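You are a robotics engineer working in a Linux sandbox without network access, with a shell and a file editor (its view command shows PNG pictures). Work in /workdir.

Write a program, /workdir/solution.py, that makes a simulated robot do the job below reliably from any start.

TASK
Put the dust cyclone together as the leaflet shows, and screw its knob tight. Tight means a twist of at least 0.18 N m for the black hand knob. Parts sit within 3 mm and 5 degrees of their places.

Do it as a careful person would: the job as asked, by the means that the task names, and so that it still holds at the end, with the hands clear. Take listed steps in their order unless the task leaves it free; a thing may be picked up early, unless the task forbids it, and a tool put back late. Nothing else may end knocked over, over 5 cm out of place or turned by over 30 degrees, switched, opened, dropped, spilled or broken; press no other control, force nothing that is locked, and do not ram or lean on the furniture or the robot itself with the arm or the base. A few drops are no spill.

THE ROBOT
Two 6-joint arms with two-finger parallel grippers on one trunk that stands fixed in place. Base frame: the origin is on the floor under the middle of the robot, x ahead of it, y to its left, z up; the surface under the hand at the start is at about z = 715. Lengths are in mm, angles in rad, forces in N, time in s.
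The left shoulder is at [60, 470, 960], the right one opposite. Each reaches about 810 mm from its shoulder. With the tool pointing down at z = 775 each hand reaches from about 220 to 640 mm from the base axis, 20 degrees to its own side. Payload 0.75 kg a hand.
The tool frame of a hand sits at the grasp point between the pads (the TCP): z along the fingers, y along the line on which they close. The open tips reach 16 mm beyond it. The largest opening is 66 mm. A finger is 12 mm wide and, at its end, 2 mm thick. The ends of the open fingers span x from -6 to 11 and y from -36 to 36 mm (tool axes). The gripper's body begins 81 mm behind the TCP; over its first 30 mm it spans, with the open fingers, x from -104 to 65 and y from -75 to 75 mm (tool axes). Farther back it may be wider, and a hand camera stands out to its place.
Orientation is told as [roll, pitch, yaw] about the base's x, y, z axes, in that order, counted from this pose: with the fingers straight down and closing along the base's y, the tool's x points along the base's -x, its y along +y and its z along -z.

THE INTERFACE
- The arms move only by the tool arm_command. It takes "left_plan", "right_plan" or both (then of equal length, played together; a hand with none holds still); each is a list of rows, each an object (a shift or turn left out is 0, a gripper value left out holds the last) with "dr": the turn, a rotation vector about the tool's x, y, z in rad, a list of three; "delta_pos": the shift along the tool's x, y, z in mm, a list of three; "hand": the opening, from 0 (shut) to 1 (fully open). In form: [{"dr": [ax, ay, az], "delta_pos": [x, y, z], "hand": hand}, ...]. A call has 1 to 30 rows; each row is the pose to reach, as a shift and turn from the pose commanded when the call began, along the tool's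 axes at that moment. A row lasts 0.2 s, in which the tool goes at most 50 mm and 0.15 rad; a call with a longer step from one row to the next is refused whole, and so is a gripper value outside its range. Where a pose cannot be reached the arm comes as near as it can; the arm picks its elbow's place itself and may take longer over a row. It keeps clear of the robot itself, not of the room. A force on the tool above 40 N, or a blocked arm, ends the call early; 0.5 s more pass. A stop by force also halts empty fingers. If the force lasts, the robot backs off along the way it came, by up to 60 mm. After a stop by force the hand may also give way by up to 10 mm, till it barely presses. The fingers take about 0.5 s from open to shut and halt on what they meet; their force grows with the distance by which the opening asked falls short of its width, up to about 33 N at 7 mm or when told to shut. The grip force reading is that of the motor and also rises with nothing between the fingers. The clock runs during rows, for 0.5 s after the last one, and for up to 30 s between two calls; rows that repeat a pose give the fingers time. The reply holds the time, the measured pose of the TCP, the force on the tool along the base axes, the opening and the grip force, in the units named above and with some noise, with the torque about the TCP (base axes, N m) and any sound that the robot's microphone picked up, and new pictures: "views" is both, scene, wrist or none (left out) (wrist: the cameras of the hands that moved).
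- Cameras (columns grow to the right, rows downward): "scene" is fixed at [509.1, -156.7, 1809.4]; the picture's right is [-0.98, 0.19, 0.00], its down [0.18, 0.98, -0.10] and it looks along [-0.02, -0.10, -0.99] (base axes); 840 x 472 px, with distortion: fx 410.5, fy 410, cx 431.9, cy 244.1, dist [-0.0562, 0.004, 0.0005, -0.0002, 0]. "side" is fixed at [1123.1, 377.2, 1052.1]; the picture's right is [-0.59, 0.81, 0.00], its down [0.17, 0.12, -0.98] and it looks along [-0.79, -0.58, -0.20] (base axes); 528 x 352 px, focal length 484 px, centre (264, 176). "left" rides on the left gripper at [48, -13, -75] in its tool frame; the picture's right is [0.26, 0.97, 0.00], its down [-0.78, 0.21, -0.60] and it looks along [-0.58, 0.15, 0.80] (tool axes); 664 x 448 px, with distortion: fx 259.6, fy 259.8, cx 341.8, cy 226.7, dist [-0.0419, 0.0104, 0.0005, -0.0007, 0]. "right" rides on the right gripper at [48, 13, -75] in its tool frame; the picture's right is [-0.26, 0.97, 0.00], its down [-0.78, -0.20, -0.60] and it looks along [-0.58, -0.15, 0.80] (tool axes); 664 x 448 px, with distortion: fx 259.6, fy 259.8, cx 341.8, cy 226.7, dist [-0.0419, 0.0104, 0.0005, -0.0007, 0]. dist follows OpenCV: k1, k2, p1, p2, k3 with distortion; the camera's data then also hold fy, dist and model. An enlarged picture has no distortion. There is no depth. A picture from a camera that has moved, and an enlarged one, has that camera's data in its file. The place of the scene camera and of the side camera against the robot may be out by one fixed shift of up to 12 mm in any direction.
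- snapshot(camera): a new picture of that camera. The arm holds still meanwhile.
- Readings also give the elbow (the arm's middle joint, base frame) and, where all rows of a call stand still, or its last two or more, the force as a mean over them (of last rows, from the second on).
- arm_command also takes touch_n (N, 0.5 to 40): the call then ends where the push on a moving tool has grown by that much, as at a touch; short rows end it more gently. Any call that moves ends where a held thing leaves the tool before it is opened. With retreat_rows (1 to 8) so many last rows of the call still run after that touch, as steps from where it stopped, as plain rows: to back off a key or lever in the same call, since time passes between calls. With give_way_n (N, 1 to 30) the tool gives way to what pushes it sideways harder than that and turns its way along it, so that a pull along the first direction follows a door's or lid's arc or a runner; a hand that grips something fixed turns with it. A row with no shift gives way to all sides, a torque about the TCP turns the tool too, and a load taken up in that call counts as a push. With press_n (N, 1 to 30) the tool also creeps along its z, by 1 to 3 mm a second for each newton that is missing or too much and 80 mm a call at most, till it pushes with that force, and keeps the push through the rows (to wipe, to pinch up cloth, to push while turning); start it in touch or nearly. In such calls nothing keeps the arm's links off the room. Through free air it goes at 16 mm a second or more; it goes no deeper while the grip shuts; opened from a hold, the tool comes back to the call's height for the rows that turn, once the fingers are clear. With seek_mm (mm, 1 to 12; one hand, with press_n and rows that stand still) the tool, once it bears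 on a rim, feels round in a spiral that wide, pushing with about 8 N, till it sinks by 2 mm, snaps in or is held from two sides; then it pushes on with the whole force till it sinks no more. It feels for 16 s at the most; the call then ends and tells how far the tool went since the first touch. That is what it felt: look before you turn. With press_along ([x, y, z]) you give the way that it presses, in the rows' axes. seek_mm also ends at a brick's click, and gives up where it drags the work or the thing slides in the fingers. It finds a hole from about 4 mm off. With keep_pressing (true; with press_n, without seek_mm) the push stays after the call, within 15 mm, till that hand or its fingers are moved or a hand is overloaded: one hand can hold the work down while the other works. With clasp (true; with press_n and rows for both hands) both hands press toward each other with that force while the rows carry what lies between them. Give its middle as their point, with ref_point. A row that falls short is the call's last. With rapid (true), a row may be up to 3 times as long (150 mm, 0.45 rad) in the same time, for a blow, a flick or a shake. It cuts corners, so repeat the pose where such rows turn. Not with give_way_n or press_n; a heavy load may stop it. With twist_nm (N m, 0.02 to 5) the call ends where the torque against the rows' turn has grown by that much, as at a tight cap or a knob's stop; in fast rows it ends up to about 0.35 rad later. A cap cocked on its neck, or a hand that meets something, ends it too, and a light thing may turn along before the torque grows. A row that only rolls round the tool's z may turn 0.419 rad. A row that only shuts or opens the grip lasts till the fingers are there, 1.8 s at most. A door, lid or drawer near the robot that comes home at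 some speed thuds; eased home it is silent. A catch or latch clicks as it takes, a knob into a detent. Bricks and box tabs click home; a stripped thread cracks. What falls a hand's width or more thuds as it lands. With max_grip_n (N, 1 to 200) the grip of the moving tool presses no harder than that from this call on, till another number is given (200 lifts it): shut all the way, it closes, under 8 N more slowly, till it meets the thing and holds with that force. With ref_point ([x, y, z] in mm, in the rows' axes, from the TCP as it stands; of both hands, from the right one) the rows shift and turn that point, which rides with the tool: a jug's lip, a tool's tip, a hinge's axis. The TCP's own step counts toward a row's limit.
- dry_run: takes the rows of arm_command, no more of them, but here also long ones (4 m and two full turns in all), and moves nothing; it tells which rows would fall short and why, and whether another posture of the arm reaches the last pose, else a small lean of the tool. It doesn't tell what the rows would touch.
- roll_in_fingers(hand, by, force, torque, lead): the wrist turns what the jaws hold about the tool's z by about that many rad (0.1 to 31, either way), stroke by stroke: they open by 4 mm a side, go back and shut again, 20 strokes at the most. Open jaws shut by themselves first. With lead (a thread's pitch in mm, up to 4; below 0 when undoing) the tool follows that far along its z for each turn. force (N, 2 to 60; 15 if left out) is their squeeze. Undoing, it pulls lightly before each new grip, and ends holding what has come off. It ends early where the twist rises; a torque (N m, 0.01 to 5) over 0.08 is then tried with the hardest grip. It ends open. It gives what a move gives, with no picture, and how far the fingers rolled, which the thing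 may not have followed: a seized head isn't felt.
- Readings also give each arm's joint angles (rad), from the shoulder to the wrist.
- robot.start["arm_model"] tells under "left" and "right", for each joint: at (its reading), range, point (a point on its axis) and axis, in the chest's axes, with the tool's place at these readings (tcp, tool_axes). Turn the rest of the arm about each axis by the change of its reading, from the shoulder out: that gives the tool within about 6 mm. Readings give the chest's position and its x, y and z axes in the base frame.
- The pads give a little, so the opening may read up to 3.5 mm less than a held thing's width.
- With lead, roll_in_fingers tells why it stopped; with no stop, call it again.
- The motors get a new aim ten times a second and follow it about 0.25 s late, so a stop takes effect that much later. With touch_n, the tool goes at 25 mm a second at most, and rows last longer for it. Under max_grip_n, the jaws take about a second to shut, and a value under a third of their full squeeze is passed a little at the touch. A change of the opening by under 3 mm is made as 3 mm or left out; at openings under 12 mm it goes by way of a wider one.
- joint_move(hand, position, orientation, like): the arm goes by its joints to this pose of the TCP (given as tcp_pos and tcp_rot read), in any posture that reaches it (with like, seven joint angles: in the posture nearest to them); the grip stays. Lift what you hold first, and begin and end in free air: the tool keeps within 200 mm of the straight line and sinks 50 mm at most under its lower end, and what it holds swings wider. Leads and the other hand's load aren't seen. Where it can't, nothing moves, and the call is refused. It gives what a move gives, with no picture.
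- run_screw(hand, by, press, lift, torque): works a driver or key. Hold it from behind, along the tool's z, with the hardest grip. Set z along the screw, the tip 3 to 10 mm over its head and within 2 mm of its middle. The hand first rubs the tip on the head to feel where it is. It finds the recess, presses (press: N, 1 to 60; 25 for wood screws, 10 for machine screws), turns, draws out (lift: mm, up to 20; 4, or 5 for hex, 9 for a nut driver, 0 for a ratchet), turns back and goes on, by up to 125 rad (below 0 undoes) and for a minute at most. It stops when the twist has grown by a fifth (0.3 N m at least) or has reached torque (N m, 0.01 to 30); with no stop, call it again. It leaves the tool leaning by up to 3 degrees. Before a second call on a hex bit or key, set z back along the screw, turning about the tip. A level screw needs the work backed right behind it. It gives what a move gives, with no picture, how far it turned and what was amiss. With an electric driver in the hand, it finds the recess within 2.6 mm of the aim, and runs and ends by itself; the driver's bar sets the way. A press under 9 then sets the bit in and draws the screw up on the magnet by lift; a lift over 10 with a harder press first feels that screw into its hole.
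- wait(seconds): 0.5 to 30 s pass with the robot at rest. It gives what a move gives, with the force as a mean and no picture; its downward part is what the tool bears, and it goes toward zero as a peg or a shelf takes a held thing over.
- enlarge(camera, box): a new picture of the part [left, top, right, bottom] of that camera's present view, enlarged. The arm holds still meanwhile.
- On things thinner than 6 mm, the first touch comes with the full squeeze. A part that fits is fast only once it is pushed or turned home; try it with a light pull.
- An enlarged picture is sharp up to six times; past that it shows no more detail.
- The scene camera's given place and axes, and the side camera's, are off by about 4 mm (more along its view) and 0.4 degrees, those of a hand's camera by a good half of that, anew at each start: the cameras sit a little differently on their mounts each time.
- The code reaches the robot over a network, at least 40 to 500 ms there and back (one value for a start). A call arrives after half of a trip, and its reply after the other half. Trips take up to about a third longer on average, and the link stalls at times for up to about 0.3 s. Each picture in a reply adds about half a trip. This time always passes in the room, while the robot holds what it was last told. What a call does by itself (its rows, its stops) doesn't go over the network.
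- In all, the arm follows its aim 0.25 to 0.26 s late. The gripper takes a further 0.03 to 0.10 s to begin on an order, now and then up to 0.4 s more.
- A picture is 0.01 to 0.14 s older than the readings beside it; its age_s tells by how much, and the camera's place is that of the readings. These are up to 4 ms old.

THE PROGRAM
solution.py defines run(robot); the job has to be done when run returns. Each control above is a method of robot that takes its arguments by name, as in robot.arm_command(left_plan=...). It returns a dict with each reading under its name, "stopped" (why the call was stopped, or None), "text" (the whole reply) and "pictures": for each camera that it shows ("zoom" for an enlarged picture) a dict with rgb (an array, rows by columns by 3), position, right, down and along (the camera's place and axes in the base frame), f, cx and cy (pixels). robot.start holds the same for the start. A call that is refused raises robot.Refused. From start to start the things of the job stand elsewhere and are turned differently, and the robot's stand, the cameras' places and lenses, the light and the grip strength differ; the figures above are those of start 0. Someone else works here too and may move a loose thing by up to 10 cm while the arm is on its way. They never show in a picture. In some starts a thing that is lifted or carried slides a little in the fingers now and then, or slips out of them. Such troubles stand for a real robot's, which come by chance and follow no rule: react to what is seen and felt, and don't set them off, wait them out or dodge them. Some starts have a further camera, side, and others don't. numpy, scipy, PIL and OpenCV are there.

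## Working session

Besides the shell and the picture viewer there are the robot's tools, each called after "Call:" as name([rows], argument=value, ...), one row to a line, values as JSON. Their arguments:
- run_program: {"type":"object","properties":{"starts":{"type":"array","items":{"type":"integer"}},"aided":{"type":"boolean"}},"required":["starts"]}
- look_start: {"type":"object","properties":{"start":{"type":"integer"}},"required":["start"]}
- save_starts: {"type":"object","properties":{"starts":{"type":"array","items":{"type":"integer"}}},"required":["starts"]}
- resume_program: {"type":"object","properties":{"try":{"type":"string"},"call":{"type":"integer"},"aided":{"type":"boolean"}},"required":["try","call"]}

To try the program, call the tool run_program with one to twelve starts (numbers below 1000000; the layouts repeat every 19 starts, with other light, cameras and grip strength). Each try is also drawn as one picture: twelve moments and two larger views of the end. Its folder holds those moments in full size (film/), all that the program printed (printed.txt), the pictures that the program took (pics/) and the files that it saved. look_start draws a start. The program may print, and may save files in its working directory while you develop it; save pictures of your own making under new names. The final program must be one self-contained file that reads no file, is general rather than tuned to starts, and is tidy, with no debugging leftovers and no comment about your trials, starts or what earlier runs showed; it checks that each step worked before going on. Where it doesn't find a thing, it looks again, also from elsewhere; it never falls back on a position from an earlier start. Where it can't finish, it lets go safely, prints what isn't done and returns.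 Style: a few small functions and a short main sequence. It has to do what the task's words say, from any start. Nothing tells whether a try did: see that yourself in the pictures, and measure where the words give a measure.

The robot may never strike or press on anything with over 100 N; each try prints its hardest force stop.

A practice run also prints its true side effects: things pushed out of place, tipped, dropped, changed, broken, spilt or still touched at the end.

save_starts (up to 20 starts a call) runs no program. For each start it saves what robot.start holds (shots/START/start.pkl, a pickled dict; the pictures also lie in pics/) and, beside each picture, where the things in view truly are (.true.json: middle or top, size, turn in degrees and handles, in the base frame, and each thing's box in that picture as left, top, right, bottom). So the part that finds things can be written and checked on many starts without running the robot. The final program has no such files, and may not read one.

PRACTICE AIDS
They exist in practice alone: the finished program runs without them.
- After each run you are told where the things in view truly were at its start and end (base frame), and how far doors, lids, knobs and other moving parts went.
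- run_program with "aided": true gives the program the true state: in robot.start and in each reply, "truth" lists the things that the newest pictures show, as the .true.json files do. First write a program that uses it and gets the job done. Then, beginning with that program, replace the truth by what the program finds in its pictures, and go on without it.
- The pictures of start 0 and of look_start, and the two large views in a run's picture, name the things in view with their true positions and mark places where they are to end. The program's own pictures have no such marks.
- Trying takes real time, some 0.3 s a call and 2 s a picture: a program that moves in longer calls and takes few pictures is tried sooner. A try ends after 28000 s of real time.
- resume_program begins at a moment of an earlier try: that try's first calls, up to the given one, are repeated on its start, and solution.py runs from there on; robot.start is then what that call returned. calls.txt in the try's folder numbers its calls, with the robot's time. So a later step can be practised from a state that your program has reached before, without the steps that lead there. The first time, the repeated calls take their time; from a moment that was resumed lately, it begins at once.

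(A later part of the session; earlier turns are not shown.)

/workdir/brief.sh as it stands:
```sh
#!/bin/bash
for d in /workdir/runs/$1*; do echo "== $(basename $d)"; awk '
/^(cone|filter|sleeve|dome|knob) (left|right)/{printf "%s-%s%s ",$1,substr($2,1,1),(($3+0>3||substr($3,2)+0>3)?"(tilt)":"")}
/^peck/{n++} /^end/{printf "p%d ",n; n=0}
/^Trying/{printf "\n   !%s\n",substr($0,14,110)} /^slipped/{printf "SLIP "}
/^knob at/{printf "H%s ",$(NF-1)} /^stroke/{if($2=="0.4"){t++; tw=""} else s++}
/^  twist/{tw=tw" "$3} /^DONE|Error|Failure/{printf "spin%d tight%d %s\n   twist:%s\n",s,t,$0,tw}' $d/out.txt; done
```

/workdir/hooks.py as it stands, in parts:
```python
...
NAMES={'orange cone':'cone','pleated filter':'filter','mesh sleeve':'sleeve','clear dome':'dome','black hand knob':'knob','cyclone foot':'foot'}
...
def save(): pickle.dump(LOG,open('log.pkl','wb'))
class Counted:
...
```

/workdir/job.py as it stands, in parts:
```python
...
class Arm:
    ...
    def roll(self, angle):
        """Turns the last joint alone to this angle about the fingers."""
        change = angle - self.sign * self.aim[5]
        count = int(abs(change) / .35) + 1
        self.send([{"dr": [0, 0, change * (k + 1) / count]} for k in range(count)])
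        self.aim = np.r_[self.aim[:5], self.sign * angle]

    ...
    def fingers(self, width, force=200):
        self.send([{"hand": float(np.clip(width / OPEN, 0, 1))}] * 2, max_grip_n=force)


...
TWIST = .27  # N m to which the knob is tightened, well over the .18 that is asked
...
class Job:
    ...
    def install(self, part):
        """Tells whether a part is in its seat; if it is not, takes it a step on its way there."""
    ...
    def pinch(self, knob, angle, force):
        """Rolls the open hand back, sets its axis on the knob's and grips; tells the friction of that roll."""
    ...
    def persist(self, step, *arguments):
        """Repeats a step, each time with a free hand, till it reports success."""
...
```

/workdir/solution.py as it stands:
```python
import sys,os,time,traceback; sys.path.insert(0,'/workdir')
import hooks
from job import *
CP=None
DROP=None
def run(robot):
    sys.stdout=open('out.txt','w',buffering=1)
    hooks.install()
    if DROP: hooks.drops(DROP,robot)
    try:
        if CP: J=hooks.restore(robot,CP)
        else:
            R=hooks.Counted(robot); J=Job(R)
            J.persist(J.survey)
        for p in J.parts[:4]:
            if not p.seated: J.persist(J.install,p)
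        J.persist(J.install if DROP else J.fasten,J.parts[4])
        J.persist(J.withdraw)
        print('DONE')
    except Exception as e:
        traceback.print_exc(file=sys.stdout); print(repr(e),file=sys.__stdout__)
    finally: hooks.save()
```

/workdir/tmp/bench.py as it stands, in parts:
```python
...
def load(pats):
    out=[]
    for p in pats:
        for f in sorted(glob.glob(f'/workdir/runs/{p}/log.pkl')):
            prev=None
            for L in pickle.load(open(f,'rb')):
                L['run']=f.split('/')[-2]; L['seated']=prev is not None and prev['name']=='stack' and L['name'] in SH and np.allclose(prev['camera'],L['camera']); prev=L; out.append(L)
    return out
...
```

Call:
run_program(starts=[95,96,97,98,99,100,101,102,103,104,105,106])

```text
start 95: the program ran to its end; ended at 697 s after 521 calls; force stops 0; side effects: none; picture: runs/037_start95/film.png
truly, at the start (base frame, mm): orange cone middle [433.0, -69.0, 749.0], turned 72.0 degrees; pleated filter middle [345.0, 125.0, 753.0], turned -142.0 degrees; mesh sleeve middle [317.0, -124.0, 753.0], turned 132.0 degrees; clear dome middle [415.0, -175.0, 774.0], turned -90.0 degrees; black hand knob middle [485.0, 173.0, 737.0], turned 76.0 degrees; cyclone foot middle [404.0, 30.0, 797.0], turned -90.0 degrees; grey job board middle [385.0, 30.0, 729.0], turned -90.0 degrees; hand vacuum cord middle [576.0, -275.0, 721.0]; black hand vacuum plug middle [595.0, 0.0, 734.0], turned -25.0 degrees; cyclone leaflet middle [372.0, -509.0, 848.0], turned -90.0 degrees
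truly, at the end (base frame, mm): orange cone middle [424.0, 26.0, 755.0], turned 69.0 degrees; pleated filter middle [424.0, 26.0, 803.0], turned -153.0 degrees; mesh sleeve middle [424.0, 26.0, 803.0], turned 120.0 degrees; clear dome middle [424.0, 26.0, 808.0], turned -7.0 degrees; black hand knob middle [424.0, 26.0, 865.0], turned -33.0 degrees; cyclone leaflet middle [372.0, -509.0, 848.0], turned -90.0 degrees; hand vacuum cord middle [576.0, -275.0, 721.0]; yellow desk fan middle [748.0, -502.0, 862.0], turned 89.0 degrees; hand vacuum switch middle [761.0, -300.0, 864.0], turned to -11.0 degrees (shut -11.0, open 11.0); silver hand vacuum middle [684.0, -293.0, 797.0], turned 85.0 degrees; fan rotor middle [764.0, -502.0, 870.0], turned to -0.0 degrees (shut 0.0, open 360.0); fan speed knob middle [820.0, -444.0, 975.0], turned to 0.0 degrees (shut 0.0, open 100.0)
truly, parts that move: dust cup release button slides from 0 (shut) to 3 (open) mm: -0 at the start, -0 to -0 on the way, -0 at the end; hand vacuum switch turns from -11 (shut) to 11 (open) degrees: -11 at the start, -11 to -11 on the way, -11 at the end; fan rotor turns from 0 (shut) to 360 (open) degrees: -0 at the start, -0 to -0 on the way, -0 at the end; fan speed knob turns from 0 (shut) to 100 (open) degrees: 0 at the start, 0 to 0 on the way, 0 at the end

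start 96: the program ran to its end; ended at 896 s after 718 calls; force stops 0; side effects: none; picture: runs/037_start96/film.png
truly, at the start (base frame, mm): orange cone middle [406.0, 209.0, 749.0], turned -123.0 degrees; pleated filter middle [308.0, 223.0, 753.0], turned -71.0 degrees; mesh sleeve middle [345.0, -80.0, 753.0], turned -90.0 degrees; clear dome middle [339.0, -182.0, 774.0], turned 110.0 degrees; black hand knob middle [489.0, 196.0, 737.0], turned 155.0 degrees; cyclone foot middle [404.0, 30.0, 797.0], turned -90.0 degrees; grey job board middle [385.0, 30.0, 729.0], turned -90.0 degrees; grit crumb by the sockets middle [632.0, 285.0, 718.0], turned -58.0 degrees; grit crumb by the sockets middle [637.0, 262.0, 718.0], turned -30.0 degrees; grit crumb by the sockets middle [639.0, 240.0, 717.0], turned -29.0 degrees; grit crumb by the sockets middle [639.0, 223.0, 718.0], turned 22.0 degrees; grit crumb by the sockets middle [636.0, 194.0, 717.0], turned 55.0 degrees; grit crumb by the sockets middle [633.0, 172.0, 718.0], turned -122.0 degrees; steel parts dish middle [700.0, 275.0, 723.0], turned 94.0 degrees; black hand vacuum plug middle [595.0, 0.0, 734.0], turned -25.0 degrees
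truly, at the end (base frame, mm): orange cone middle [425.0, 20.0, 756.0], turned 171.0 degrees; pleated filter middle [427.0, 20.0, 804.0], turned -77.0 degrees; mesh sleeve middle [427.0, 19.0, 804.0], turned -89.0 degrees; clear dome middle [426.0, 20.0, 809.0], turned -167.0 degrees; black hand knob middle [428.0, 20.0, 867.0], turned 144.0 degrees; cyclone leaflet middle [389.0, -515.0, 848.0], turned -91.0 degrees; hand vacuum cord middle [576.0, -275.0, 721.0]; yellow desk fan middle [748.0, -502.0, 862.0], turned 89.0 degrees; hand vacuum switch middle [761.0, -300.0, 864.0], turned to -11.0 degrees (shut -11.0, open 11.0); silver hand vacuum middle [684.0, -293.0, 797.0], turned 85.0 degrees; grit crumb by the sockets middle [632.0, 285.0, 718.0], turned -58.0 degrees; fan rotor middle [764.0, -502.0, 870.0], turned to -0.0 degrees (shut 0.0, open 360.0)
truly, parts that move: fan rotor turns from 0 (shut) to 360 (open) degrees: -0 at the start, -0 to -0 on the way, -0 at the end; hand vacuum switch turns from -11 (shut) to 11 (open) degrees: -11 at the start, -11 to -11 on the way, -11 at the end; dust cup release button slides from 0 (shut) to 3 (open) mm: -0 at the start, -0 to -0 on the way, -0 at the end

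start 97: the program ran to its end; ended at 662 s after 490 calls; force stops 0; side effects: none; picture: runs/037_start97/film.png
truly, at the start (base frame, mm): orange cone middle [397.0, 164.0, 749.0], turned -156.0 degrees; pleated filter middle [478.0, 213.0, 753.0], turned -97.0 degrees; mesh sleeve middle [313.0, -250.0, 753.0], turned 154.0 degrees; clear dome middle [419.0, -202.0, 774.0], turned 100.0 degrees; black hand knob middle [436.0, 72.0, 737.0], turned 14.0 degrees; cyclone foot middle [404.0, -20.0, 797.0], turned -90.0 degrees; grey job board middle [385.0, -20.0, 729.0], turned -90.0 degrees
truly, at the end (base frame, mm): orange cone middle [422.0, -26.0, 756.0], turned 136.0 degrees; pleated filter middle [422.0, -26.0, 804.0], turned 178.0 degrees; mesh sleeve middle [423.0, -26.0, 804.0], turned 15.0 degrees; clear dome middle [421.0, -26.0, 809.0], turned 152.0 degrees; black hand knob middle [422.0, -25.0, 866.0], turned 17.0 degrees; cyclone leaflet middle [390.0, -560.0, 848.0], turned -87.0 degrees; hand vacuum cord middle [576.0, -325.0, 721.0]; silver hand vacuum middle [684.0, -343.0, 797.0], turned 85.0 degrees; yellow desk fan middle [748.0, -552.0, 862.0], turned 89.0 degrees
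truly, parts that move: hand vacuum switch turns from -11 (shut) to 11 (open) degrees: -11 at the start, -11 to -11 on the way, -11 at the end

start 98: the program ran to its end; ended at 513 s after 373 calls; force stops 0; side effects: none; picture: runs/037_start98/film.png
truly, at the start (base frame, mm): orange cone middle [406.0, 91.0, 749.0], turned -7.0 degrees; pleated filter middle [329.0, 164.0, 753.0], turned 50.0 degrees; mesh sleeve middle [267.0, -281.0, 753.0], turned 131.0 degrees; clear dome middle [383.0, -288.0, 774.0], turned 28.0 degrees; black hand knob middle [405.0, -184.0, 737.0], turned -109.0 degrees; cyclone foot middle [354.0, -70.0, 797.0], turned -90.0 degrees; grey job board middle [335.0, -70.0, 729.0], turned -90.0 degrees; hand vacuum cord middle [526.0, -375.0, 721.0]; black hand vacuum plug middle [545.0, -100.0, 734.0], turned -25.0 degrees; hand vacuum switch middle [711.0, -400.0, 864.0], turned to -11.0 degrees (shut -11.0, open 11.0); silver hand vacuum middle [634.0, -393.0, 797.0], turned 85.0 degrees; dust cup release button middle [712.0, -374.0, 826.0], slid to -0.0 (shut 0.0, open 3.0); steel parts dish middle [650.0, 175.0, 723.0], turned 94.0 degrees; cyclone leaflet middle [338.0, -596.0, 848.0], turned -89.0 degrees
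truly, at the end (base frame, mm): orange cone middle [370.0, -76.0, 755.0], turned -83.0 degrees; pleated filter middle [371.0, -76.0, 803.0], turned 116.0 degrees; mesh sleeve middle [372.0, -77.0, 803.0], turned 83.0 degrees; clear dome middle [371.0, -76.0, 808.0], turned 102.0 degrees; black hand knob middle [371.0, -76.0, 866.0], turned -137.0 degrees; cyclone leaflet middle [338.0, -596.0, 848.0], turned -89.0 degrees; hand vacuum cord middle [526.0, -375.0, 721.0]; hand vacuum switch middle [711.0, -400.0, 864.0], turned to -11.0 degrees (shut -11.0, open 11.0); silver hand vacuum middle [634.0, -393.0, 797.0], turned 85.0 degrees; dust cup release button middle [712.0, -374.0, 826.0], slid to -0.0 (shut 0.0, open 3.0); fan speed knob middle [770.0, -544.0, 975.0], turned to 0.0 degrees (shut 0.0, open 100.0); yellow desk fan middle [698.0, -602.0, 862.0], turned 89.0 degrees; fan rotor middle [714.0, -602.0, 870.0], turned to -0.0 degrees (shut 0.0, open 360.0); cyclone foot middle [351.0, -74.0, 797.0], turned -96.0 degrees
truly, parts that move: hand vacuum switch turns from -11 (shut) to 11 (open) degrees: -11 at the start, -11 to -11 on the way, -11 at the end; dust cup release button slides from 0 (shut) to 3 (open) mm: -0 at the start, -0 to -0 on the way, -0 at the end; fan speed knob turns from 0 (shut) to 100 (open) degrees: 0 at the start, 0 to 0 on the way, 0 at the end; fan rotor turns from 0 (shut) to 360 (open) degrees: -0 at the start, -0 to -0 on the way, -0 at the end

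start 99: the program ran to its end; ended at 589 s after 398 calls; force stops 0; side effects: none; picture: runs/037_start99/film.png
truly, at the start (base frame, mm): orange cone middle [320.0, 13.0, 749.0], turned 103.0 degrees; pleated filter middle [477.0, 121.0, 753.0], turned -40.0 degrees; mesh sleeve middle [333.0, -217.0, 753.0], turned 71.0 degrees; clear dome middle [368.0, -337.0, 774.0], turned -174.0 degrees; black hand knob middle [437.0, 24.0, 737.0], turned -105.0 degrees; cyclone foot middle [404.0, -120.0, 797.0], turned -90.0 degrees; grey job board middle [385.0, -120.0, 729.0], turned -90.0 degrees; black hand vacuum plug middle [595.0, -150.0, 734.0], turned -25.0 degrees; hand vacuum cord middle [576.0, -425.0, 721.0]; hand vacuum switch middle [761.0, -450.0, 864.0], turned to -11.0 degrees (shut -11.0, open 11.0); silver hand vacuum middle [684.0, -443.0, 797.0], turned 85.0 degrees; cyclone leaflet middle [396.0, -638.0, 848.0], turned -91.0 degrees; steel parts dish middle [700.0, 125.0, 723.0], turned 94.0 degrees
truly, at the end (base frame, mm): orange cone middle [420.0, -125.0, 755.0], turned 76.0 degrees; pleated filter middle [420.0, -125.0, 803.0], turned -123.0 degrees; mesh sleeve middle [420.0, -126.0, 803.0], turned 65.0 degrees; clear dome middle [420.0, -126.0, 808.0], turned -144.0 degrees; black hand knob middle [420.0, -125.0, 866.0], turned -142.0 degrees; cyclone leaflet middle [396.0, -638.0, 848.0], turned -91.0 degrees; hand vacuum cord middle [576.0, -425.0, 721.0]; cyclone foot middle [401.0, -123.0, 797.0], turned -95.0 degrees; grey job board middle [385.0, -120.0, 729.0], turned -90.0 degrees; hand vacuum switch middle [761.0, -450.0, 864.0], turned to -11.0 degrees (shut -11.0, open 11.0); silver hand vacuum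 middle [684.0, -443.0, 797.0], turned 85.0 degrees
truly, parts that move: hand vacuum switch turns from -11 (shut) to 11 (open) degrees: -11 at the start, -11 to -11 on the way, -11 at the end; dust cup release button slides from 0 (shut) to 3 (open) mm: -0 at the start, -0 to -0 on the way, -0 at the end

start 100: the program ran to its end; ended at 713 s after 459 calls; force stops 0; side effects: none; picture: runs/037_start100/film.png
truly, at the start (base frame, mm): orange cone middle [339.0, 130.0, 749.0], turned -110.0 degrees; pleated filter middle [236.0, 283.0, 753.0], turned 49.0 degrees; mesh sleeve middle [245.0, -80.0, 753.0], turned -90.0 degrees; clear dome middle [315.0, -175.0, 774.0], turned -90.0 degrees; black hand knob middle [312.0, 296.0, 737.0], turned -3.0 degrees; cyclone foot middle [304.0, 30.0, 797.0], turned -90.0 degrees; grey job board middle [285.0, 30.0, 729.0], turned -90.0 degrees; grit crumb by the sockets middle [532.0, 285.0, 718.0], turned -58.0 degrees; grit crumb by the sockets middle [539.0, 223.0, 718.0], turned 22.0 degrees; grit crumb by the sockets middle [536.0, 194.0, 717.0], turned 55.0 degrees; grit crumb by the sockets middle [533.0, 172.0, 718.0], turned -122.0 degrees; steel parts dish middle [600.0, 275.0, 723.0], turned 94.0 degrees; black hand vacuum plug middle [495.0, 0.0, 734.0], turned -25.0 degrees
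truly, at the end (base frame, mm): orange cone middle [323.0, 27.0, 755.0], turned 167.0 degrees; pleated filter middle [323.0, 27.0, 803.0], turned 82.0 degrees; mesh sleeve middle [323.0, 27.0, 803.0], turned -145.0 degrees; clear dome middle [324.0, 27.0, 808.0], turned -6.0 degrees; black hand knob middle [323.0, 27.0, 865.0], turned -43.0 degrees; cyclone leaflet middle [277.0, -516.0, 848.0], turned -92.0 degrees; yellow desk fan middle [648.0, -502.0, 862.0], turned 89.0 degrees; hand vacuum switch middle [661.0, -300.0, 864.0], turned to -11.0 degrees (shut -11.0, open 11.0); fan rotor middle [664.0, -502.0, 870.0], turned to -0.0 degrees (shut 0.0, open 360.0); hand vacuum cord middle [476.0, -275.0, 721.0]; silver hand vacuum middle [584.0, -293.0, 797.0], turned 85.0 degrees; dust cup release button middle [662.0, -274.0, 826.0], slid to -0.0 (shut 0.0, open 3.0); fan front grille middle [705.0, -502.0, 870.0], turned 89.0 degrees; grit crumb by the sockets middle [539.0, 223.0, 718.0], turned 22.0 degrees; steel parts dish middle [600.0, 275.0, 723.0], turned 94.0 degrees; grit crumb by the sockets middle [536.0, 194.0, 717.0], turned 55.0 degrees
truly, parts that move: hand vacuum switch turns from -11 (shut) to 11 (open) degrees: -11 at the start, -11 to -11 on the way, -11 at the end; fan rotor turns from 0 (shut) to 360 (open) degrees: -0 at the start, -0 to -0 on the way, -0 at the end; dust cup release button slides from 0 (shut) to 3 (open) mm: -0 at the start, -0 to -0 on the way, -0 at the end

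start 101: the program ran to its end; ended at 831 s after 513 calls; force stops 0; side effects: none; picture: runs/037_start101/film.png
truly, at the start (base frame, mm): orange cone middle [385.0, 285.0, 749.0], turned -94.0 degrees; pleated filter middle [528.0, 179.0, 753.0], turned 6.0 degrees; mesh sleeve middle [482.0, -78.0, 753.0], turned 110.0 degrees; clear dome middle [465.0, -175.0, 774.0], turned -90.0 degrees; black hand knob middle [347.0, 131.0, 737.0], turned 8.0 degrees; cyclone foot middle [454.0, 30.0, 797.0], turned -90.0 degrees; grey job board middle [435.0, 30.0, 729.0], turned -90.0 degrees; black hand vacuum plug middle [645.0, 0.0, 734.0], turned -25.0 degrees; cyclone leaflet middle [426.0, -469.0, 848.0], turned -89.0 degrees; hand vacuum cord middle [626.0, -275.0, 721.0]
truly, at the end (base frame, mm): orange cone middle [473.0, 24.0, 755.0], turned -30.0 degrees; pleated filter middle [474.0, 23.0, 803.0], turned -81.0 degrees; mesh sleeve middle [473.0, 23.0, 803.0], turned -166.0 degrees; clear dome middle [473.0, 23.0, 808.0], turned 1.0 degrees; black hand knob middle [474.0, 24.0, 866.0], turned 63.0 degrees; cyclone leaflet middle [426.0, -469.0, 848.0], turned -89.0 degrees; hand vacuum cord middle [626.0, -275.0, 721.0]
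truly, parts that move: dust cup release button slides from 0 (shut) to 3 (open) mm: -0 at the start, -0 to -0 on the way, -0 at the end; hand vacuum switch turns from -11 (shut) to 11 (open) degrees: -11 at the start, -11 to -11 on the way, -11 at the end

start 102: the program ran to its end; ended at 743 s after 482 calls; force stops 0; side effects: none; picture: runs/037_start102/film.png
truly, at the start (base frame, mm): orange cone middle [307.0, 172.0, 749.0], turned -109.0 degrees; pleated filter middle [319.0, 258.0, 753.0], turned 178.0 degrees; mesh sleeve middle [261.0, -158.0, 753.0], turned -162.0 degrees; clear dome middle [407.0, -99.0, 774.0], turned 172.0 degrees; black hand knob middle [411.0, 172.0, 737.0], turned 158.0 degrees; cyclone foot middle [354.0, 30.0, 797.0], turned -90.0 degrees; grey job board middle [335.0, 30.0, 729.0], turned -90.0 degrees; black hand vacuum plug middle [545.0, 0.0, 734.0], turned -25.0 degrees
truly, at the end (base frame, mm): orange cone middle [374.0, 24.0, 755.0], turned -110.0 degrees; pleated filter middle [374.0, 24.0, 803.0], turned 157.0 degrees; mesh sleeve middle [374.0, 24.0, 803.0], turned -117.0 degrees; clear dome middle [374.0, 24.0, 808.0], turned 159.0 degrees; black hand knob middle [375.0, 24.0, 866.0], turned 118.0 degrees; cyclone leaflet middle [338.0, -483.0, 848.0], turned -87.0 degrees; yellow desk fan middle [698.0, -502.0, 862.0], turned 89.0 degrees; hand vacuum cord middle [526.0, -275.0, 721.0]; hand vacuum switch middle [711.0, -300.0, 864.0], turned to -11.0 degrees (shut -11.0, open 11.0); fan speed knob middle [770.0, -444.0, 975.0], turned to 0.0 degrees (shut 0.0, open 100.0); fan rotor middle [714.0, -502.0, 870.0], turned to -0.0 degrees (shut 0.0, open 360.0); silver hand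 vacuum middle [634.0, -293.0, 797.0], turned 85.0 degrees; dust cup release button middle [712.0, -274.0, 826.0], slid to -0.0 (shut 0.0, open 3.0); fan front grille middle [755.0, -502.0, 870.0], turned 89.0 degrees
truly, parts that move: hand vacuum switch turns from -11 (shut) to 11 (open) degrees: -11 at the start, -11 to -11 on the way, -11 at the end; dust cup release button slides from 0 (shut) to 3 (open) mm: -0 at the start, -0 to -0 on the way, -0 at the end; fan speed knob turns from 0 (shut) to 100 (open) degrees: 0 at the start, 0 to 0 on the way, 0 at the end; fan rotor turns from 0 (shut) to 360 (open) degrees: -0 at the start, -0 to -0 on the way, -0 at the end

start 103: the program ran to its end; ended at 630 s after 435 calls; force stops 0; side effects: none; picture: runs/037_start103/film.png
truly, at the start (base frame, mm): orange cone middle [274.0, 93.0, 749.0], turned 37.0 degrees; pleated filter middle [398.0, -6.0, 753.0], turned -76.0 degrees; mesh sleeve middle [400.0, -229.0, 753.0], turned 77.0 degrees; clear dome middle [315.0, -342.0, 774.0], turned -99.0 degrees; black hand knob middle [429.0, 133.0, 737.0], turned 167.0 degrees; cyclone foot middle [354.0, -120.0, 797.0], turned -90.0 degrees; hand vacuum cord middle [526.0, -425.0, 721.0]; hand vacuum switch middle [711.0, -450.0, 864.0], turned to -11.0 degrees (shut -11.0, open 11.0); grey job board middle [335.0, -120.0, 729.0], turned -90.0 degrees; silver hand vacuum middle [634.0, -443.0, 797.0], turned 85.0 degrees; dust cup release button middle [712.0, -424.0, 826.0], slid to -0.0 (shut 0.0, open 3.0); grit crumb by the sockets middle [587.0, 112.0, 718.0], turned -30.0 degrees; grit crumb by the sockets middle [589.0, 90.0, 717.0], turned -29.0 degrees; grit crumb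 by the sockets middle [589.0, 73.0, 718.0], turned 22.0 degrees; black hand vacuum plug middle [545.0, -150.0, 734.0], turned -25.0 degrees; cyclone leaflet middle [338.0, -650.0, 848.0], turned -90.0 degrees
truly, at the end (base frame, mm): orange cone middle [369.0, -126.0, 755.0], turned 7.0 degrees; pleated filter middle [370.0, -126.0, 803.0], turned -92.0 degrees; mesh sleeve middle [369.0, -126.0, 803.0], turned 75.0 degrees; clear dome middle [369.0, -125.0, 808.0], turned -102.0 degrees; black hand knob middle [370.0, -125.0, 866.0], turned 49.0 degrees; hand vacuum cord middle [526.0, -425.0, 721.0]; hand vacuum switch middle [711.0, -450.0, 864.0], turned to -11.0 degrees (shut -11.0, open 11.0); cyclone leaflet middle [338.0, -650.0, 848.0], turned -90.0 degrees; silver hand vacuum middle [634.0, -443.0, 797.0], turned 85.0 degrees; dust cup release button middle [712.0, -424.0, 826.0], slid to -0.0 (shut 0.0, open 3.0); cyclone foot middle [350.0, -124.0, 797.0], turned -95.0 degrees; grey job board middle [335.0, -120.0, 729.0], turned -90.0 degrees; black hand vacuum plug middle [545.0, -150.0, 734.0], turned -25.0 degrees
truly, parts that move: hand vacuum switch turns from -11 (shut) to 11 (open) degrees: -11 at the start, -11 to -11 on the way, -11 at the end; dust cup release button slides from 0 (shut) to 3 (open) mm: -0 at the start, -0 to -0 on the way, -0 at the end; fan speed knob turns from 0 (shut) to 100 (open) degrees: 0 at the start, 0 to 0 on the way, 0 at the end

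start 104: the program ran to its end; ended at 629 s after 445 calls; force stops 0; side effects: none; picture: runs/037_start104/film.png
truly, at the start (base frame, mm): orange cone middle [493.0, 276.0, 737.0], turned 127.0 degrees; pleated filter middle [409.0, 101.0, 753.0], turned -160.0 degrees; mesh sleeve middle [369.0, -189.0, 753.0], turned -115.0 degrees; clear dome middle [490.0, -147.0, 774.0], turned 12.0 degrees; black hand knob middle [536.0, 223.0, 737.0], turned 8.0 degrees; cyclone foot middle [454.0, -20.0, 797.0], turned -90.0 degrees; grey job board middle [435.0, -20.0, 729.0], turned -90.0 degrees
truly, at the end (base frame, mm): orange cone middle [472.0, -28.0, 756.0], turned 68.0 degrees; pleated filter middle [472.0, -27.0, 804.0], turned -109.0 degrees; mesh sleeve middle [472.0, -27.0, 804.0], turned -42.0 degrees; clear dome middle [473.0, -28.0, 809.0], turned 35.0 degrees; black hand knob middle [474.0, -27.0, 866.0], turned -93.0 degrees; cyclone leaflet middle [436.0, -537.0, 848.0], turned -93.0 degrees; hand vacuum cord middle [626.0, -325.0, 721.0]
truly, parts that move: dust cup release button slides from 0 (shut) to 3 (open) mm: -0 at the start, -0 to -0 on the way, -0 at the end

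start 105: the program ran to its end; ended at 595 s after 439 calls; force stops 0; side effects: none; picture: runs/037_start105/film.png
truly, at the start (base frame, mm): orange cone middle [482.0, 106.0, 749.0], turned 20.0 degrees; pleated filter middle [356.0, 99.0, 753.0], turned -122.0 degrees; mesh sleeve middle [330.0, -275.0, 753.0], turned 129.0 degrees; clear dome middle [450.0, -278.0, 774.0], turned -178.0 degrees; black hand knob middle [480.0, -27.0, 737.0], turned -16.0 degrees; cyclone foot middle [404.0, -120.0, 797.0], turned -90.0 degrees; grey job board middle [385.0, -120.0, 729.0], turned -90.0 degrees; black hand vacuum plug middle [595.0, -150.0, 734.0], turned -25.0 degrees
truly, at the end (base frame, mm): orange cone middle [419.0, -125.0, 755.0], turned 81.0 degrees; pleated filter middle [419.0, -125.0, 803.0], turned 172.0 degrees; mesh sleeve middle [420.0, -125.0, 803.0], turned 126.0 degrees; clear dome middle [419.0, -125.0, 808.0], turned -162.0 degrees; black hand knob middle [418.0, -125.0, 866.0], turned -23.0 degrees; cyclone leaflet middle [407.0, -628.0, 848.0], turned -91.0 degrees; hand vacuum cord middle [576.0, -425.0, 721.0]; cyclone foot middle [399.0, -123.0, 797.0], turned -95.0 degrees; hand vacuum switch middle [761.0, -450.0, 864.0], turned to -11.0 degrees (shut -11.0, open 11.0); grey job board middle [385.0, -120.0, 729.0], turned -90.0 degrees; silver hand vacuum middle [684.0, -443.0, 797.0], turned 85.0 degrees
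truly, parts that move: dust cup release button slides from 0 (shut) to 3 (open) mm: -0 at the start, -0 to -0 on the way, -0 at the end; hand vacuum switch turns from -11 (shut) to 11 (open) degrees: -11 at the start, -11 to -11 on the way, -11 at the end

start 106: the program ran to its end; ended at 683 s after 516 calls; force stops 0; side effects: none; picture: runs/037_start106/film.png
truly, at the start (base frame, mm): orange cone middle [505.0, 83.0, 744.0], turned 15.0 degrees; pleated filter middle [395.0, 233.0, 753.0], turned 135.0 degrees; mesh sleeve middle [345.0, -197.0, 753.0], turned -127.0 degrees; clear dome middle [461.0, -136.0, 774.0], turned -93.0 degrees; black hand knob middle [471.0, 164.0, 737.0], turned 17.0 degrees; cyclone foot middle [404.0, -20.0, 797.0], turned -90.0 degrees; grey job board middle [385.0, -20.0, 729.0], turned -90.0 degrees; black hand vacuum plug middle [595.0, -50.0, 734.0], turned -25.0 degrees; hand vacuum cord middle [576.0, -325.0, 721.0]
truly, at the end (base frame, mm): orange cone middle [417.0, -27.0, 756.0], turned 2.0 degrees; pleated filter middle [418.0, -26.0, 804.0], turned -170.0 degrees; mesh sleeve middle [418.0, -27.0, 804.0], turned -58.0 degrees; clear dome middle [419.0, -26.0, 809.0], turned -90.0 degrees; black hand knob middle [420.0, -25.0, 867.0], turned -89.0 degrees; cyclone leaflet middle [374.0, -550.0, 848.0], turned -89.0 degrees; hand vacuum cord middle [576.0, -325.0, 721.0]; hand vacuum switch middle [761.0, -350.0, 864.0], turned to -11.0 degrees (shut -11.0, open 11.0); silver hand vacuum middle [684.0, -343.0, 797.0], turned 85.0 degrees; yellow desk fan middle [748.0, -551.0, 862.0], turned 90.0 degrees; dust cup release button middle [762.0, -324.0, 826.0], slid to -0.0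 (shut 0.0, open 3.0)
truly, parts that move: hand vacuum switch turns from -11 (shut) to 11 (open) degrees: -11 at the start, -11 to -11 on the way, -11 at the end; dust cup release button slides from 0 (shut) to 3 (open) mm: -0 at the start, -0 to -0 on the way, -0 at the end; fan speed knob turns from 0 (shut) to 100 (open) degrees: 0 at the start, 0 to 0 on the way, 0 at the end
```

```bash
cd /workdir; ./brief.sh 037
```

```text
== 037_start100
cone-l 
   ! the cone is no longer where it was.
cone-l 
   ! the left arm was stopped in row 6 (left hand): the held thing left the tool.
cone-l p1 filter-l p1 sleeve-r p2 dome-r p1 knob-l p1 H134.6] H127.1] spin7 tight3 DONE
   twist: 0.12 0.1 0.08 0.06 0.11 0.14 0.15 0.14 0.15 0.13 0.19 0.21 0.3 0.3 0.37 0.36
== 037_start101
cone-l p1 filter-l 
   ! the filter is no longer where it was.
filter-l p1 sleeve-r p1 dome-r p1 knob-l p1 H134.6] H126.9] spin7 tight6 DONE
   twist: 0.11 0.07 0.12 0.13 0.07 0.14 0.12 0.13 0.16 0.16 0.18 0.19 0.2 0.25 0.23 0.23 0.23 0.25 0.26 0.33 0.38
== 037_start102
cone-l p1 filter-l p1 sleeve-r 
   ! the sleeve is no longer where it was.
sleeve-r p1 dome-r p1 knob-l p1 H134.4] H127.1] spin7 tight5 DONE
   twist: 0.1 0.11 0.14 0.12 0.11 0.19 0.12 0.13 0.24 0.22 0.16 0.27 0.28 0.27 0.27 0.29 0.32 0.38 0.4
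== 037_start103
cone-r p1 filter-r p1 sleeve-r p1 dome-r p1 knob-l p1 H134.5] H127.3] spin7 tight5 DONE
   twist: 0.18 0.26 0.33 0.39
== 037_start104
cone-l(tilt) p1 filter-l p1 sleeve-r p1 dome-r p1 knob-l p1 H134.6] H127.4] spin7 tight3 DONE
   twist: 0.21 0.22 0.28 0.33 0.36 0.46
== 037_start105
cone-l p1 filter-r p1 sleeve-r p1 dome-r p1 knob-l p1 H134.3] H126.8] spin7 tight5 DONE
   twist: 0.1 0.11 0.1 0.1 0.1 0.11 0.08 0.13 0.13 0.17 0.14 0.14 0.23 0.19 0.24 0.28 0.33 0.32 0.4
== 037_start106
cone-l(tilt) p1 filter-l p1 sleeve-r p1 dome-r p1 knob-l 
   ! the knob is no longer where it was.
knob-l p1 H134.4] H127.2] spin7 tight5 DONE
   twist: 0.11 0.32 0.37 0.33 0.36 0.39
== 037_start95
cone-r p1 filter-l p1 sleeve-l p2 dome-r p1 knob-l p2 H134.2] H126.3] spin7 tight7 DONE
   twist: 0.37 0.39
== 037_start96
cone-l p1 filter-l 
   ! the filter is no longer where it was.
filter-l p1 sleeve-l p1 dome-r p1 knob-l p2 H134.5] SLIP H126.3] spin7 tight12 DONE
   twist: 0.18 0.2 0.19 0.17 0.24 0.29 0.21 0.35 0.4
== 037_start97
cone-l p1 filter-l p1 sleeve-r p2 dome-r p1 knob-l p1 H134.3] H127.3] spin7 tight4 DONE
   twist: 0.14 0.15 0.13 0.23 0.22 0.25 0.23 0.32 0.32 0.33 0.32 0.38 0.31 0.31 0.18 0.28 0.3 0.42
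== 037_start98
cone-l p1 filter-l p1 sleeve-r p1 dome-r p1 knob-r p1 H134.2] H126.8] spin8 tight1 DONE
   twist: 0.12 0.04 0.11 0.1 0.07 0.1 0.09 0.08 0.09 0.12 0.1 0.14 0.17 0.24 0.23 0.27 0.32 0.32 0.32 0.39
== 037_start99
cone-r p1 filter-l p1 sleeve-r p1 dome-r p1 knob-r p1 H134.4] H127.1] spin7 tight4 DONE
   twist: 0.19 0.23 0.22 0.25 0.3 0.31 0.36 0.37
```

```bash
cd /workdir; for s in 96 101 95; do echo "== $s"; awk '/^stroke/{printf "\n%s\n    ",$0} /^  twist/{printf "%s ",$3} /^knob at|^slipped/{printf "\n%s",$0}' runs/037_start$s/out.txt | cut -c1-170; echo; done; python3 - <<'E'
import json,glob
f=sorted(glob.glob('/workdir/shots/0/pics/*true.json'))[0]
d=json.load(open(f)); print(type(d)); 
for t in (d if isinstance(d,list) else d.get('things',d)):
    if 'knob' in str(t)[:60] or 'foot' in str(t)[:60]: print(t)
E
```

```text
== 96

knob at [  0.7   0.6 134.5] 0.0
stroke 2.6 [ -2.3   1.4 134.7] 0.4 lean 0.3 in tool [-0.4 -0.6 18.4] 0.1
    
stroke 2.6 [ -1.4   1.2 135.1] 0.3 lean 0.4 in tool [-1.4 -0.7 21.4] 0.09
    
stroke 2.6 [ -1.4   0.9 133.9] 0.4 lean 0.1 in tool [-0.6  0.2 23.1] 0.06
    
stroke 2.6 [ -0.4  -1.1 132.8] 0.4 lean 0.3 in tool [ 2.4 -0.2 21.1] 0.05
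    
stroke 2.6 [  0.   -3.4 132. ] 0.3 lean 0.1 in tool [ 0.8 -0.1 21.8] 0.1
    
stroke 2.6 [ -0.1  -3.6 130.6] 0.5 lean 0.5 in tool [-0.6  1.8 22.1] 0.1
    
stroke 2.6 [ -0.3  -3.6 129.8] 0.6 lean 0.2 in tool [ 2.2  0.1 17.6] 0.06
    
slipped
stroke 0.4 [ -1.6  -2.1 129. ] 0.3 lean 0.0 in tool [ 0.7 -0.1 19.3] 0.08
    0.1 0.1 0.08 0.15 0.09 0.12 0.08 0.13 0.13 0.09 0.13 0.12 0.1 0.1 0.13 0.09 0.12 0.1 0.11 0.13 0.09 
stroke 0.4 [  1.1  -2.8 128.8] 0.6 lean 0.2 in tool [ 0.  -1.4 21.2] 0.09
    0.13 0.09 0.17 0.14 0.12 0.1 0.12 0.13 0.11 0.13 0.13 0.1 0.11 0.14 0.11 0.11 0.12 0.11 0.13 0.12 0.12 
stroke 0.4 [  1.7  -3.1 128.8] 0.7 lean 0.4 in tool [-0.9 -1.2 19. ] 0.05
    0.13 0.13 0.14 0.08 0.09 0.1 0.1 0.09 0.11 0.08 0.06 0.14 0.11 0.1 0.1 0.11 0.11 0.13 0.11 0.12 0.1 
stroke 0.4 [  1.7  -2.4 128.6] 0.6 lean 0.2 in tool [ 0.1 -0.5 22.3] 0.09
    0.15 0.13 0.11 0.13 0.12 0.1 0.12 0.11 0.1 0.12 0.12 0.13 0.11 0.15 0.13 0.1 0.1 0.1 0.14 0.12 0.12 
stroke 0.4 [  1.6  -2.2 128.7] 0.9 lean 0.2 in tool [-1.1  0.8 18.5] 0.05
    0.08 0.12 0.1 0.11 0.13 0.16 0.13 0.12 0.13 0.12 0.13 0.12 0.1 0.11 0.13 0.1 0.14 0.13 0.11 0.11 0.11 
stroke 0.4 [  1.5  -2.3 128.2] 1.1 lean 0.2 in tool [-0.6  0.2 18.8] 0.06
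    0.16 0.12 0.12 0.15 0.13 0.15 0.13 0.13 0.11 0.12 0.15 0.15 0.14 0.11 0.12 0.14 0.14 0.14 0.14 0.13 0.1 
stroke 0.4 [  1.4  -2.1 128.1] 0.3 lean 0.2 in tool [-0.7  0.7 17.2] 0.09
    0.12 0.11 0.13 0.11 0.11 0.12 0.13 0.15 0.11 0.1 0.13 0.15 0.15 0.11 0.1 0.12 0.12 0.13 0.09 0.11 0.12 
stroke 0.4 [  1.5  -2.6 127.9] 0.3 lean 0.2 in tool [-1.   0.1 19.7] 0.07
    0.1 0.15 0.05 0.12 0.12 0.1 0.08 0.08 0.12 0.11 0.13 0.12 0.09 0.13 0.1 0.12 0.13 0.15 0.1 0.1 0.05 
stroke 0.4 [  6.   -6.3 128.3] 1.3 lean 0.2 in tool [-1.3 -0.3 18.2] 0.1
    0.13 0.12 0.11 0.13 0.16 0.15 0.12 0.15 0.12 0.14 0.14 0.13 0.11 0.06 0.11 0.11 0.09 0.14 0.16 0.1 0.14 
stroke 0.4 [  4.3  -6.1 128. ] 1.2 lean 0.4 in tool [-0.4 -0.7 18. ] 0.09
    0.14 0.1 0.14 0.13 0.11 0.1 0.12 0.08 0.09 0.14 0.09 0.1 0.11 0.1 0.12 0.13 0.12 0.1 0.11 0.11 0.08 
stroke 0.4 [  4.8  -5.5 127.4] 1.1 lean 0.2 in tool [-0.9 -0.4 18.5] 0.06
    0.15 0.11 0.14 0.11 0.14 0.15 0.07 0.11 0.15 0.08 0.12 0.13 0.11 0.08 0.11 0.13 0.1 0.11 0.15 0.17 0.15 
stroke 0.4 [ 11.2  -7.7 128.2] 1.1 lean 0.6 in tool [-0.5  0.3 21.5] 0.09
    0.18 0.2 0.19 0.17 0.24 0.29 0.21 0.35 0.4 
knob at [  0.7   0.3 126.3] 1.7

== 101

knob at [ -0.2  -0.6 134.6] 0.0
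stroke 2.6 [ -1.9  -1.5 134. ] 0.6 lean 6.3 in tool [ 0.2  1.8 18.6] 0.08
    
stroke 2.6 [  0.2  -5.4 133.4] 0.8 lean 7.6 in tool [-2.1  1.5 20.6] 0.08
    
stroke 2.6 [ -0.1  -5.7 132.3] 0.8 lean 7.1 in tool [-1.3  1.4 22.7] 0.1
    
stroke 2.6 [ -0.4  -5.8 131.1] 0.5 lean 7.0 in tool [-0.6  2.  18.9] 0.05
    
stroke 2.6 [  0.7  -5.7 130.2] 1.0 lean 7.4 in tool [-1.5  1.5 20.3] 0.07
    
stroke 2.6 [  2.1  -6.1 129.1] 1.0 lean 7.7 in tool [-1.  -0.6 20.1] 0.05
    
stroke 1.03 [  2.5  -4.4 128.1] 0.5 lean 7.2 in tool [ 0.2 -0.5 18.5] 0.08
    
stroke 0.4 [  2.9  -4.6 127.5] 0.1 lean 7.2 in tool [-0.4 -0.  19.3] 0.1
    0.11 0.14 0.1 0.13 0.16 0.12 0.14 0.16 0.13 0.15 0.18 0.13 0.17 0.13 0.1 0.14 0.19 0.16 0.19 0.21 0.22 
stroke 0.4 [  2.   -1.4 127.3] 0.5 lean 6.4 in tool [-0.9 -0.6 19.6] 0.14
    0.12 0.11 0.12 0.13 0.13 0.12 0.11 0.12 0.16 0.09 0.13 0.1 0.14 0.14 0.13 0.12 0.16 0.04 0.17 0.13 0.13 
stroke 0.4 [  0.1   4.6 127.1] 0.3 lean 5.5 in tool [ 0.8  0.5 20.4] 0.03
    0.14 0.13 0.13 0.1 0.12 0.15 0.13 0.12 0.1 0.1 0.13 0.18 0.15 0.15 0.17 0.15 0.14 0.16 0.13 0.13 0.14 
stroke 0.4 [  0.1   5.  126.9] 0.6 lean 5.5 in tool [ 1.4  1.4 19. ] 0.08
    0.1 0.12 0.11 0.1 0.14 0.11 0.08 0.15 0.16 0.12 0.05 0.09 0.13 0.11 0.15 0.11 0.14 0.09 0.1 0.14 0.14 
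stroke 0.4 [  0.1   3.6 127.2] 0.6 lean 5.6 in tool [ 0.2  3.4 19.8] 0.04
    0.14 0.15 0.12 0.11 0.16 0.13 0.15 0.12 0.12 0.13 0.16 0.08 0.11 0.16 0.12 0.15 0.12 0.12 0.15 0.12 0.11 
stroke 0.4 [  0.4   3.3 127. ] 0.7 lean 5.6 in tool [ 0.4  3.3 21.6] 0.05
    0.11 0.07 0.12 0.13 0.07 0.14 0.12 0.13 0.16 0.16 0.18 0.19 0.2 0.25 0.23 0.23 0.23 0.25 0.26 0.33 0.38 
knob at [  0.7   0.7 126.9] 0.0

== 95

knob at [ -0.4   0.3 134.2] 0.0
stroke 2.6 [ -1.8   1.5 134.6] 0.3 lean 0.3 in tool [-1.   1.8 19.8] 0.06
    
stroke 2.6 [ -1.8  -0.5 133.7] 0.5 lean 0.6 in tool [-0.3  0.9 23.3] 0.06
    
stroke 2.6 [ -1.9  -1.4 132.6] 0.4 lean 0.1 in tool [-0.2  0.7 20.9] 0.06
    
stroke 2.6 [ -1.9  -1.4 131.6] 0.2 lean 0.1 in tool [-0.6  1.4 18.3] 0.06
    
stroke 2.6 [ -1.8  -1.6 130.8] 0.1 lean 0.2 in tool [-0.1  1.7 18.3] 0.09
    
stroke 2.6 [ -2.2  -2.1 129.3] 0.8 lean 0.4 in tool [ 1.4  1.7 20.7] 0.07
    
stroke 1.87 [ -1.6  -2.1 128.6] 0.1 lean 0.2 in tool [ 0.2 -0.  20. ] 0.07
    
stroke 0.4 [ -0.6  -2.4 127.9] 0.6 lean 0.2 in tool [-0.1 -0.9 21.2] 0.05
    0.09 0.09 0.16 0.08 0.08 0.1 0.12 0.14 0.15 0.14 0.14 0.11 0.15 0.13 0.08 0.13 0.1 0.12 0.14 0.12 0.13 
stroke 0.4 [  0.2  -0.1 127.9] 0.6 lean 0.5 in tool [ 0.9 -0.5 22.8] 0.07
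    0.09 0.13 0.12 0.16 0.09 0.16 0.08 0.11 0.14 0.12 0.13 0.1 0.13 0.14 0.11 0.13 0.12 0.13 0.13 0.12 0.09 
stroke 0.4 [  0.1  -0.1 127.8] 0.4 lean 0.6 in tool [-0.6 -0.9 22.9] 0.08
    0.12 0.12 0.09 0.11 0.09 0.11 0.13 0.08 0.13 0.13 0.09 0.11 0.11 0.11 0.09 0.12 0.11 0.09 0.08 0.12 0.1 
stroke 0.4 [  0.4  -0.3 127.3] 0.6 lean 0.3 in tool [ 0.4 -0.4 21.3] 0.09
    0.1 0.09 0.15 0.15 0.13 0.09 0.13 0.11 0.18 0.14 0.12 0.1 0.11 0.1 0.09 0.1 0.13 0.11 0.09 0.15 0.14 
stroke 0.4 [  0.4   0.4 127.1] 0.4 lean 0.3 in tool [ 1. -0. 21.] 0.08
    0.1 0.13 0.18 0.1 0.14 0.16 0.1 0.13 0.1 0.1 0.08 0.1 0.15 0.1 0.12 0.05 0.09 0.13 0.14 0.11 0.14 
stroke 0.4 [  1.1   0.9 127. ] 0.3 lean 0.7 in tool [-0.5  0.5 20.8] 0.04
    0.14 0.13 0.11 0.14 0.1 0.1 0.13 0.11 0.11 0.14 0.1 0.17 0.19 0.15 0.19 0.11 0.16 0.26 0.19 0.3 0.33 
stroke 0.4 [ -0.7  -3.7 127. ] 0.5 lean 0.0 in tool [-0.5 -1.5 20.1] 0.07
    0.37 0.39 
knob at [ -0.1  -0.3 126.3] 0.0

<class 'dict'>
{'name': 'black hand knob', 'centre': [485.0, 173.0, 737.0], 'size': [34.0, 34.0, 21.0], 'yaw': 76.0, 'tilt': 0, 'foot_top_z': [727.0, 748.0], 'box': [305, 190, 325, 210]}
{'name': 'cyclone foot', 'centre': [404.0, 30.0, 797.0], 'size': [92.0, 131.0, 140.0], 'yaw': -90.0, 'tilt': 0, 'foot_top_z': [727.0, 867.0], 'box': [200, 82, 267, 171]}
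```

```bash
cd /workdir; cat > tmp/twistdev.py <<'E'
import sys,os,time,traceback; sys.path.insert(0,'/workdir')
import hooks
from job import *
def yaws(J):
    out={}
    for cam in (J.arm.side,):
        for t in J.robot.snapshot(camera=cam)['truth']:
            if t['name'] in hooks.NAMES: out[hooks.NAMES[t['name']]]=t
    return ' '.join(f"{k} {out[k]['yaw']:.0f}/{out[k]['tilt']}" for k in ('knob','dome','foot') if k in out)
def tighten(self,knob):
    arm,wanted,twists=self.arm,self.pinch(knob,.4,200)+TWIST,[0]
    print('  Y start',yaws(self))
    for angle in np.arange(-.36,.45,.04):
        arm.roll(angle); twists.append(arm.twist)
        print('  Y',round(angle,2),round(arm.twist,2),yaws(self) if arm.twist>.16 else '')
        if np.mean(twists[-2:])>wanted: break
    arm.fingers(knob.width+13)
    print('  Y open',yaws(self))
    return np.mean(twists[-2:])>wanted
def run(robot):
    sys.stdout=open('out.txt','w',buffering=1)
    hooks.install(); Job.tighten=tighten
    try:
        R=hooks.Counted(robot); J=Job(R); J.persist(J.survey)
        for p in J.parts[:4]: J.persist(J.install,p)
        J.persist(J.fasten,J.parts[4])
        knob=J.parts[4]; arm=J.arm
        print('UNDO'); arm.fingers(knob.width+13); J.pinch(knob,-.3,200); print('  Y start',yaws(J))
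        for angle in np.arange(.28,-.6,-.03):
            arm.roll(angle); print('  Y',round(angle,2),round(arm.twist,2),yaws(J))
        arm.fingers(knob.width+13)
        J.persist(J.withdraw)
        print('DONE')
    except Exception as e:
        traceback.print_exc(file=sys.stdout); print(repr(e),file=sys.__stdout__)
    finally: hooks.save()
E
cp tmp/twistdev.py solution.py
```

```text
(no output)
```

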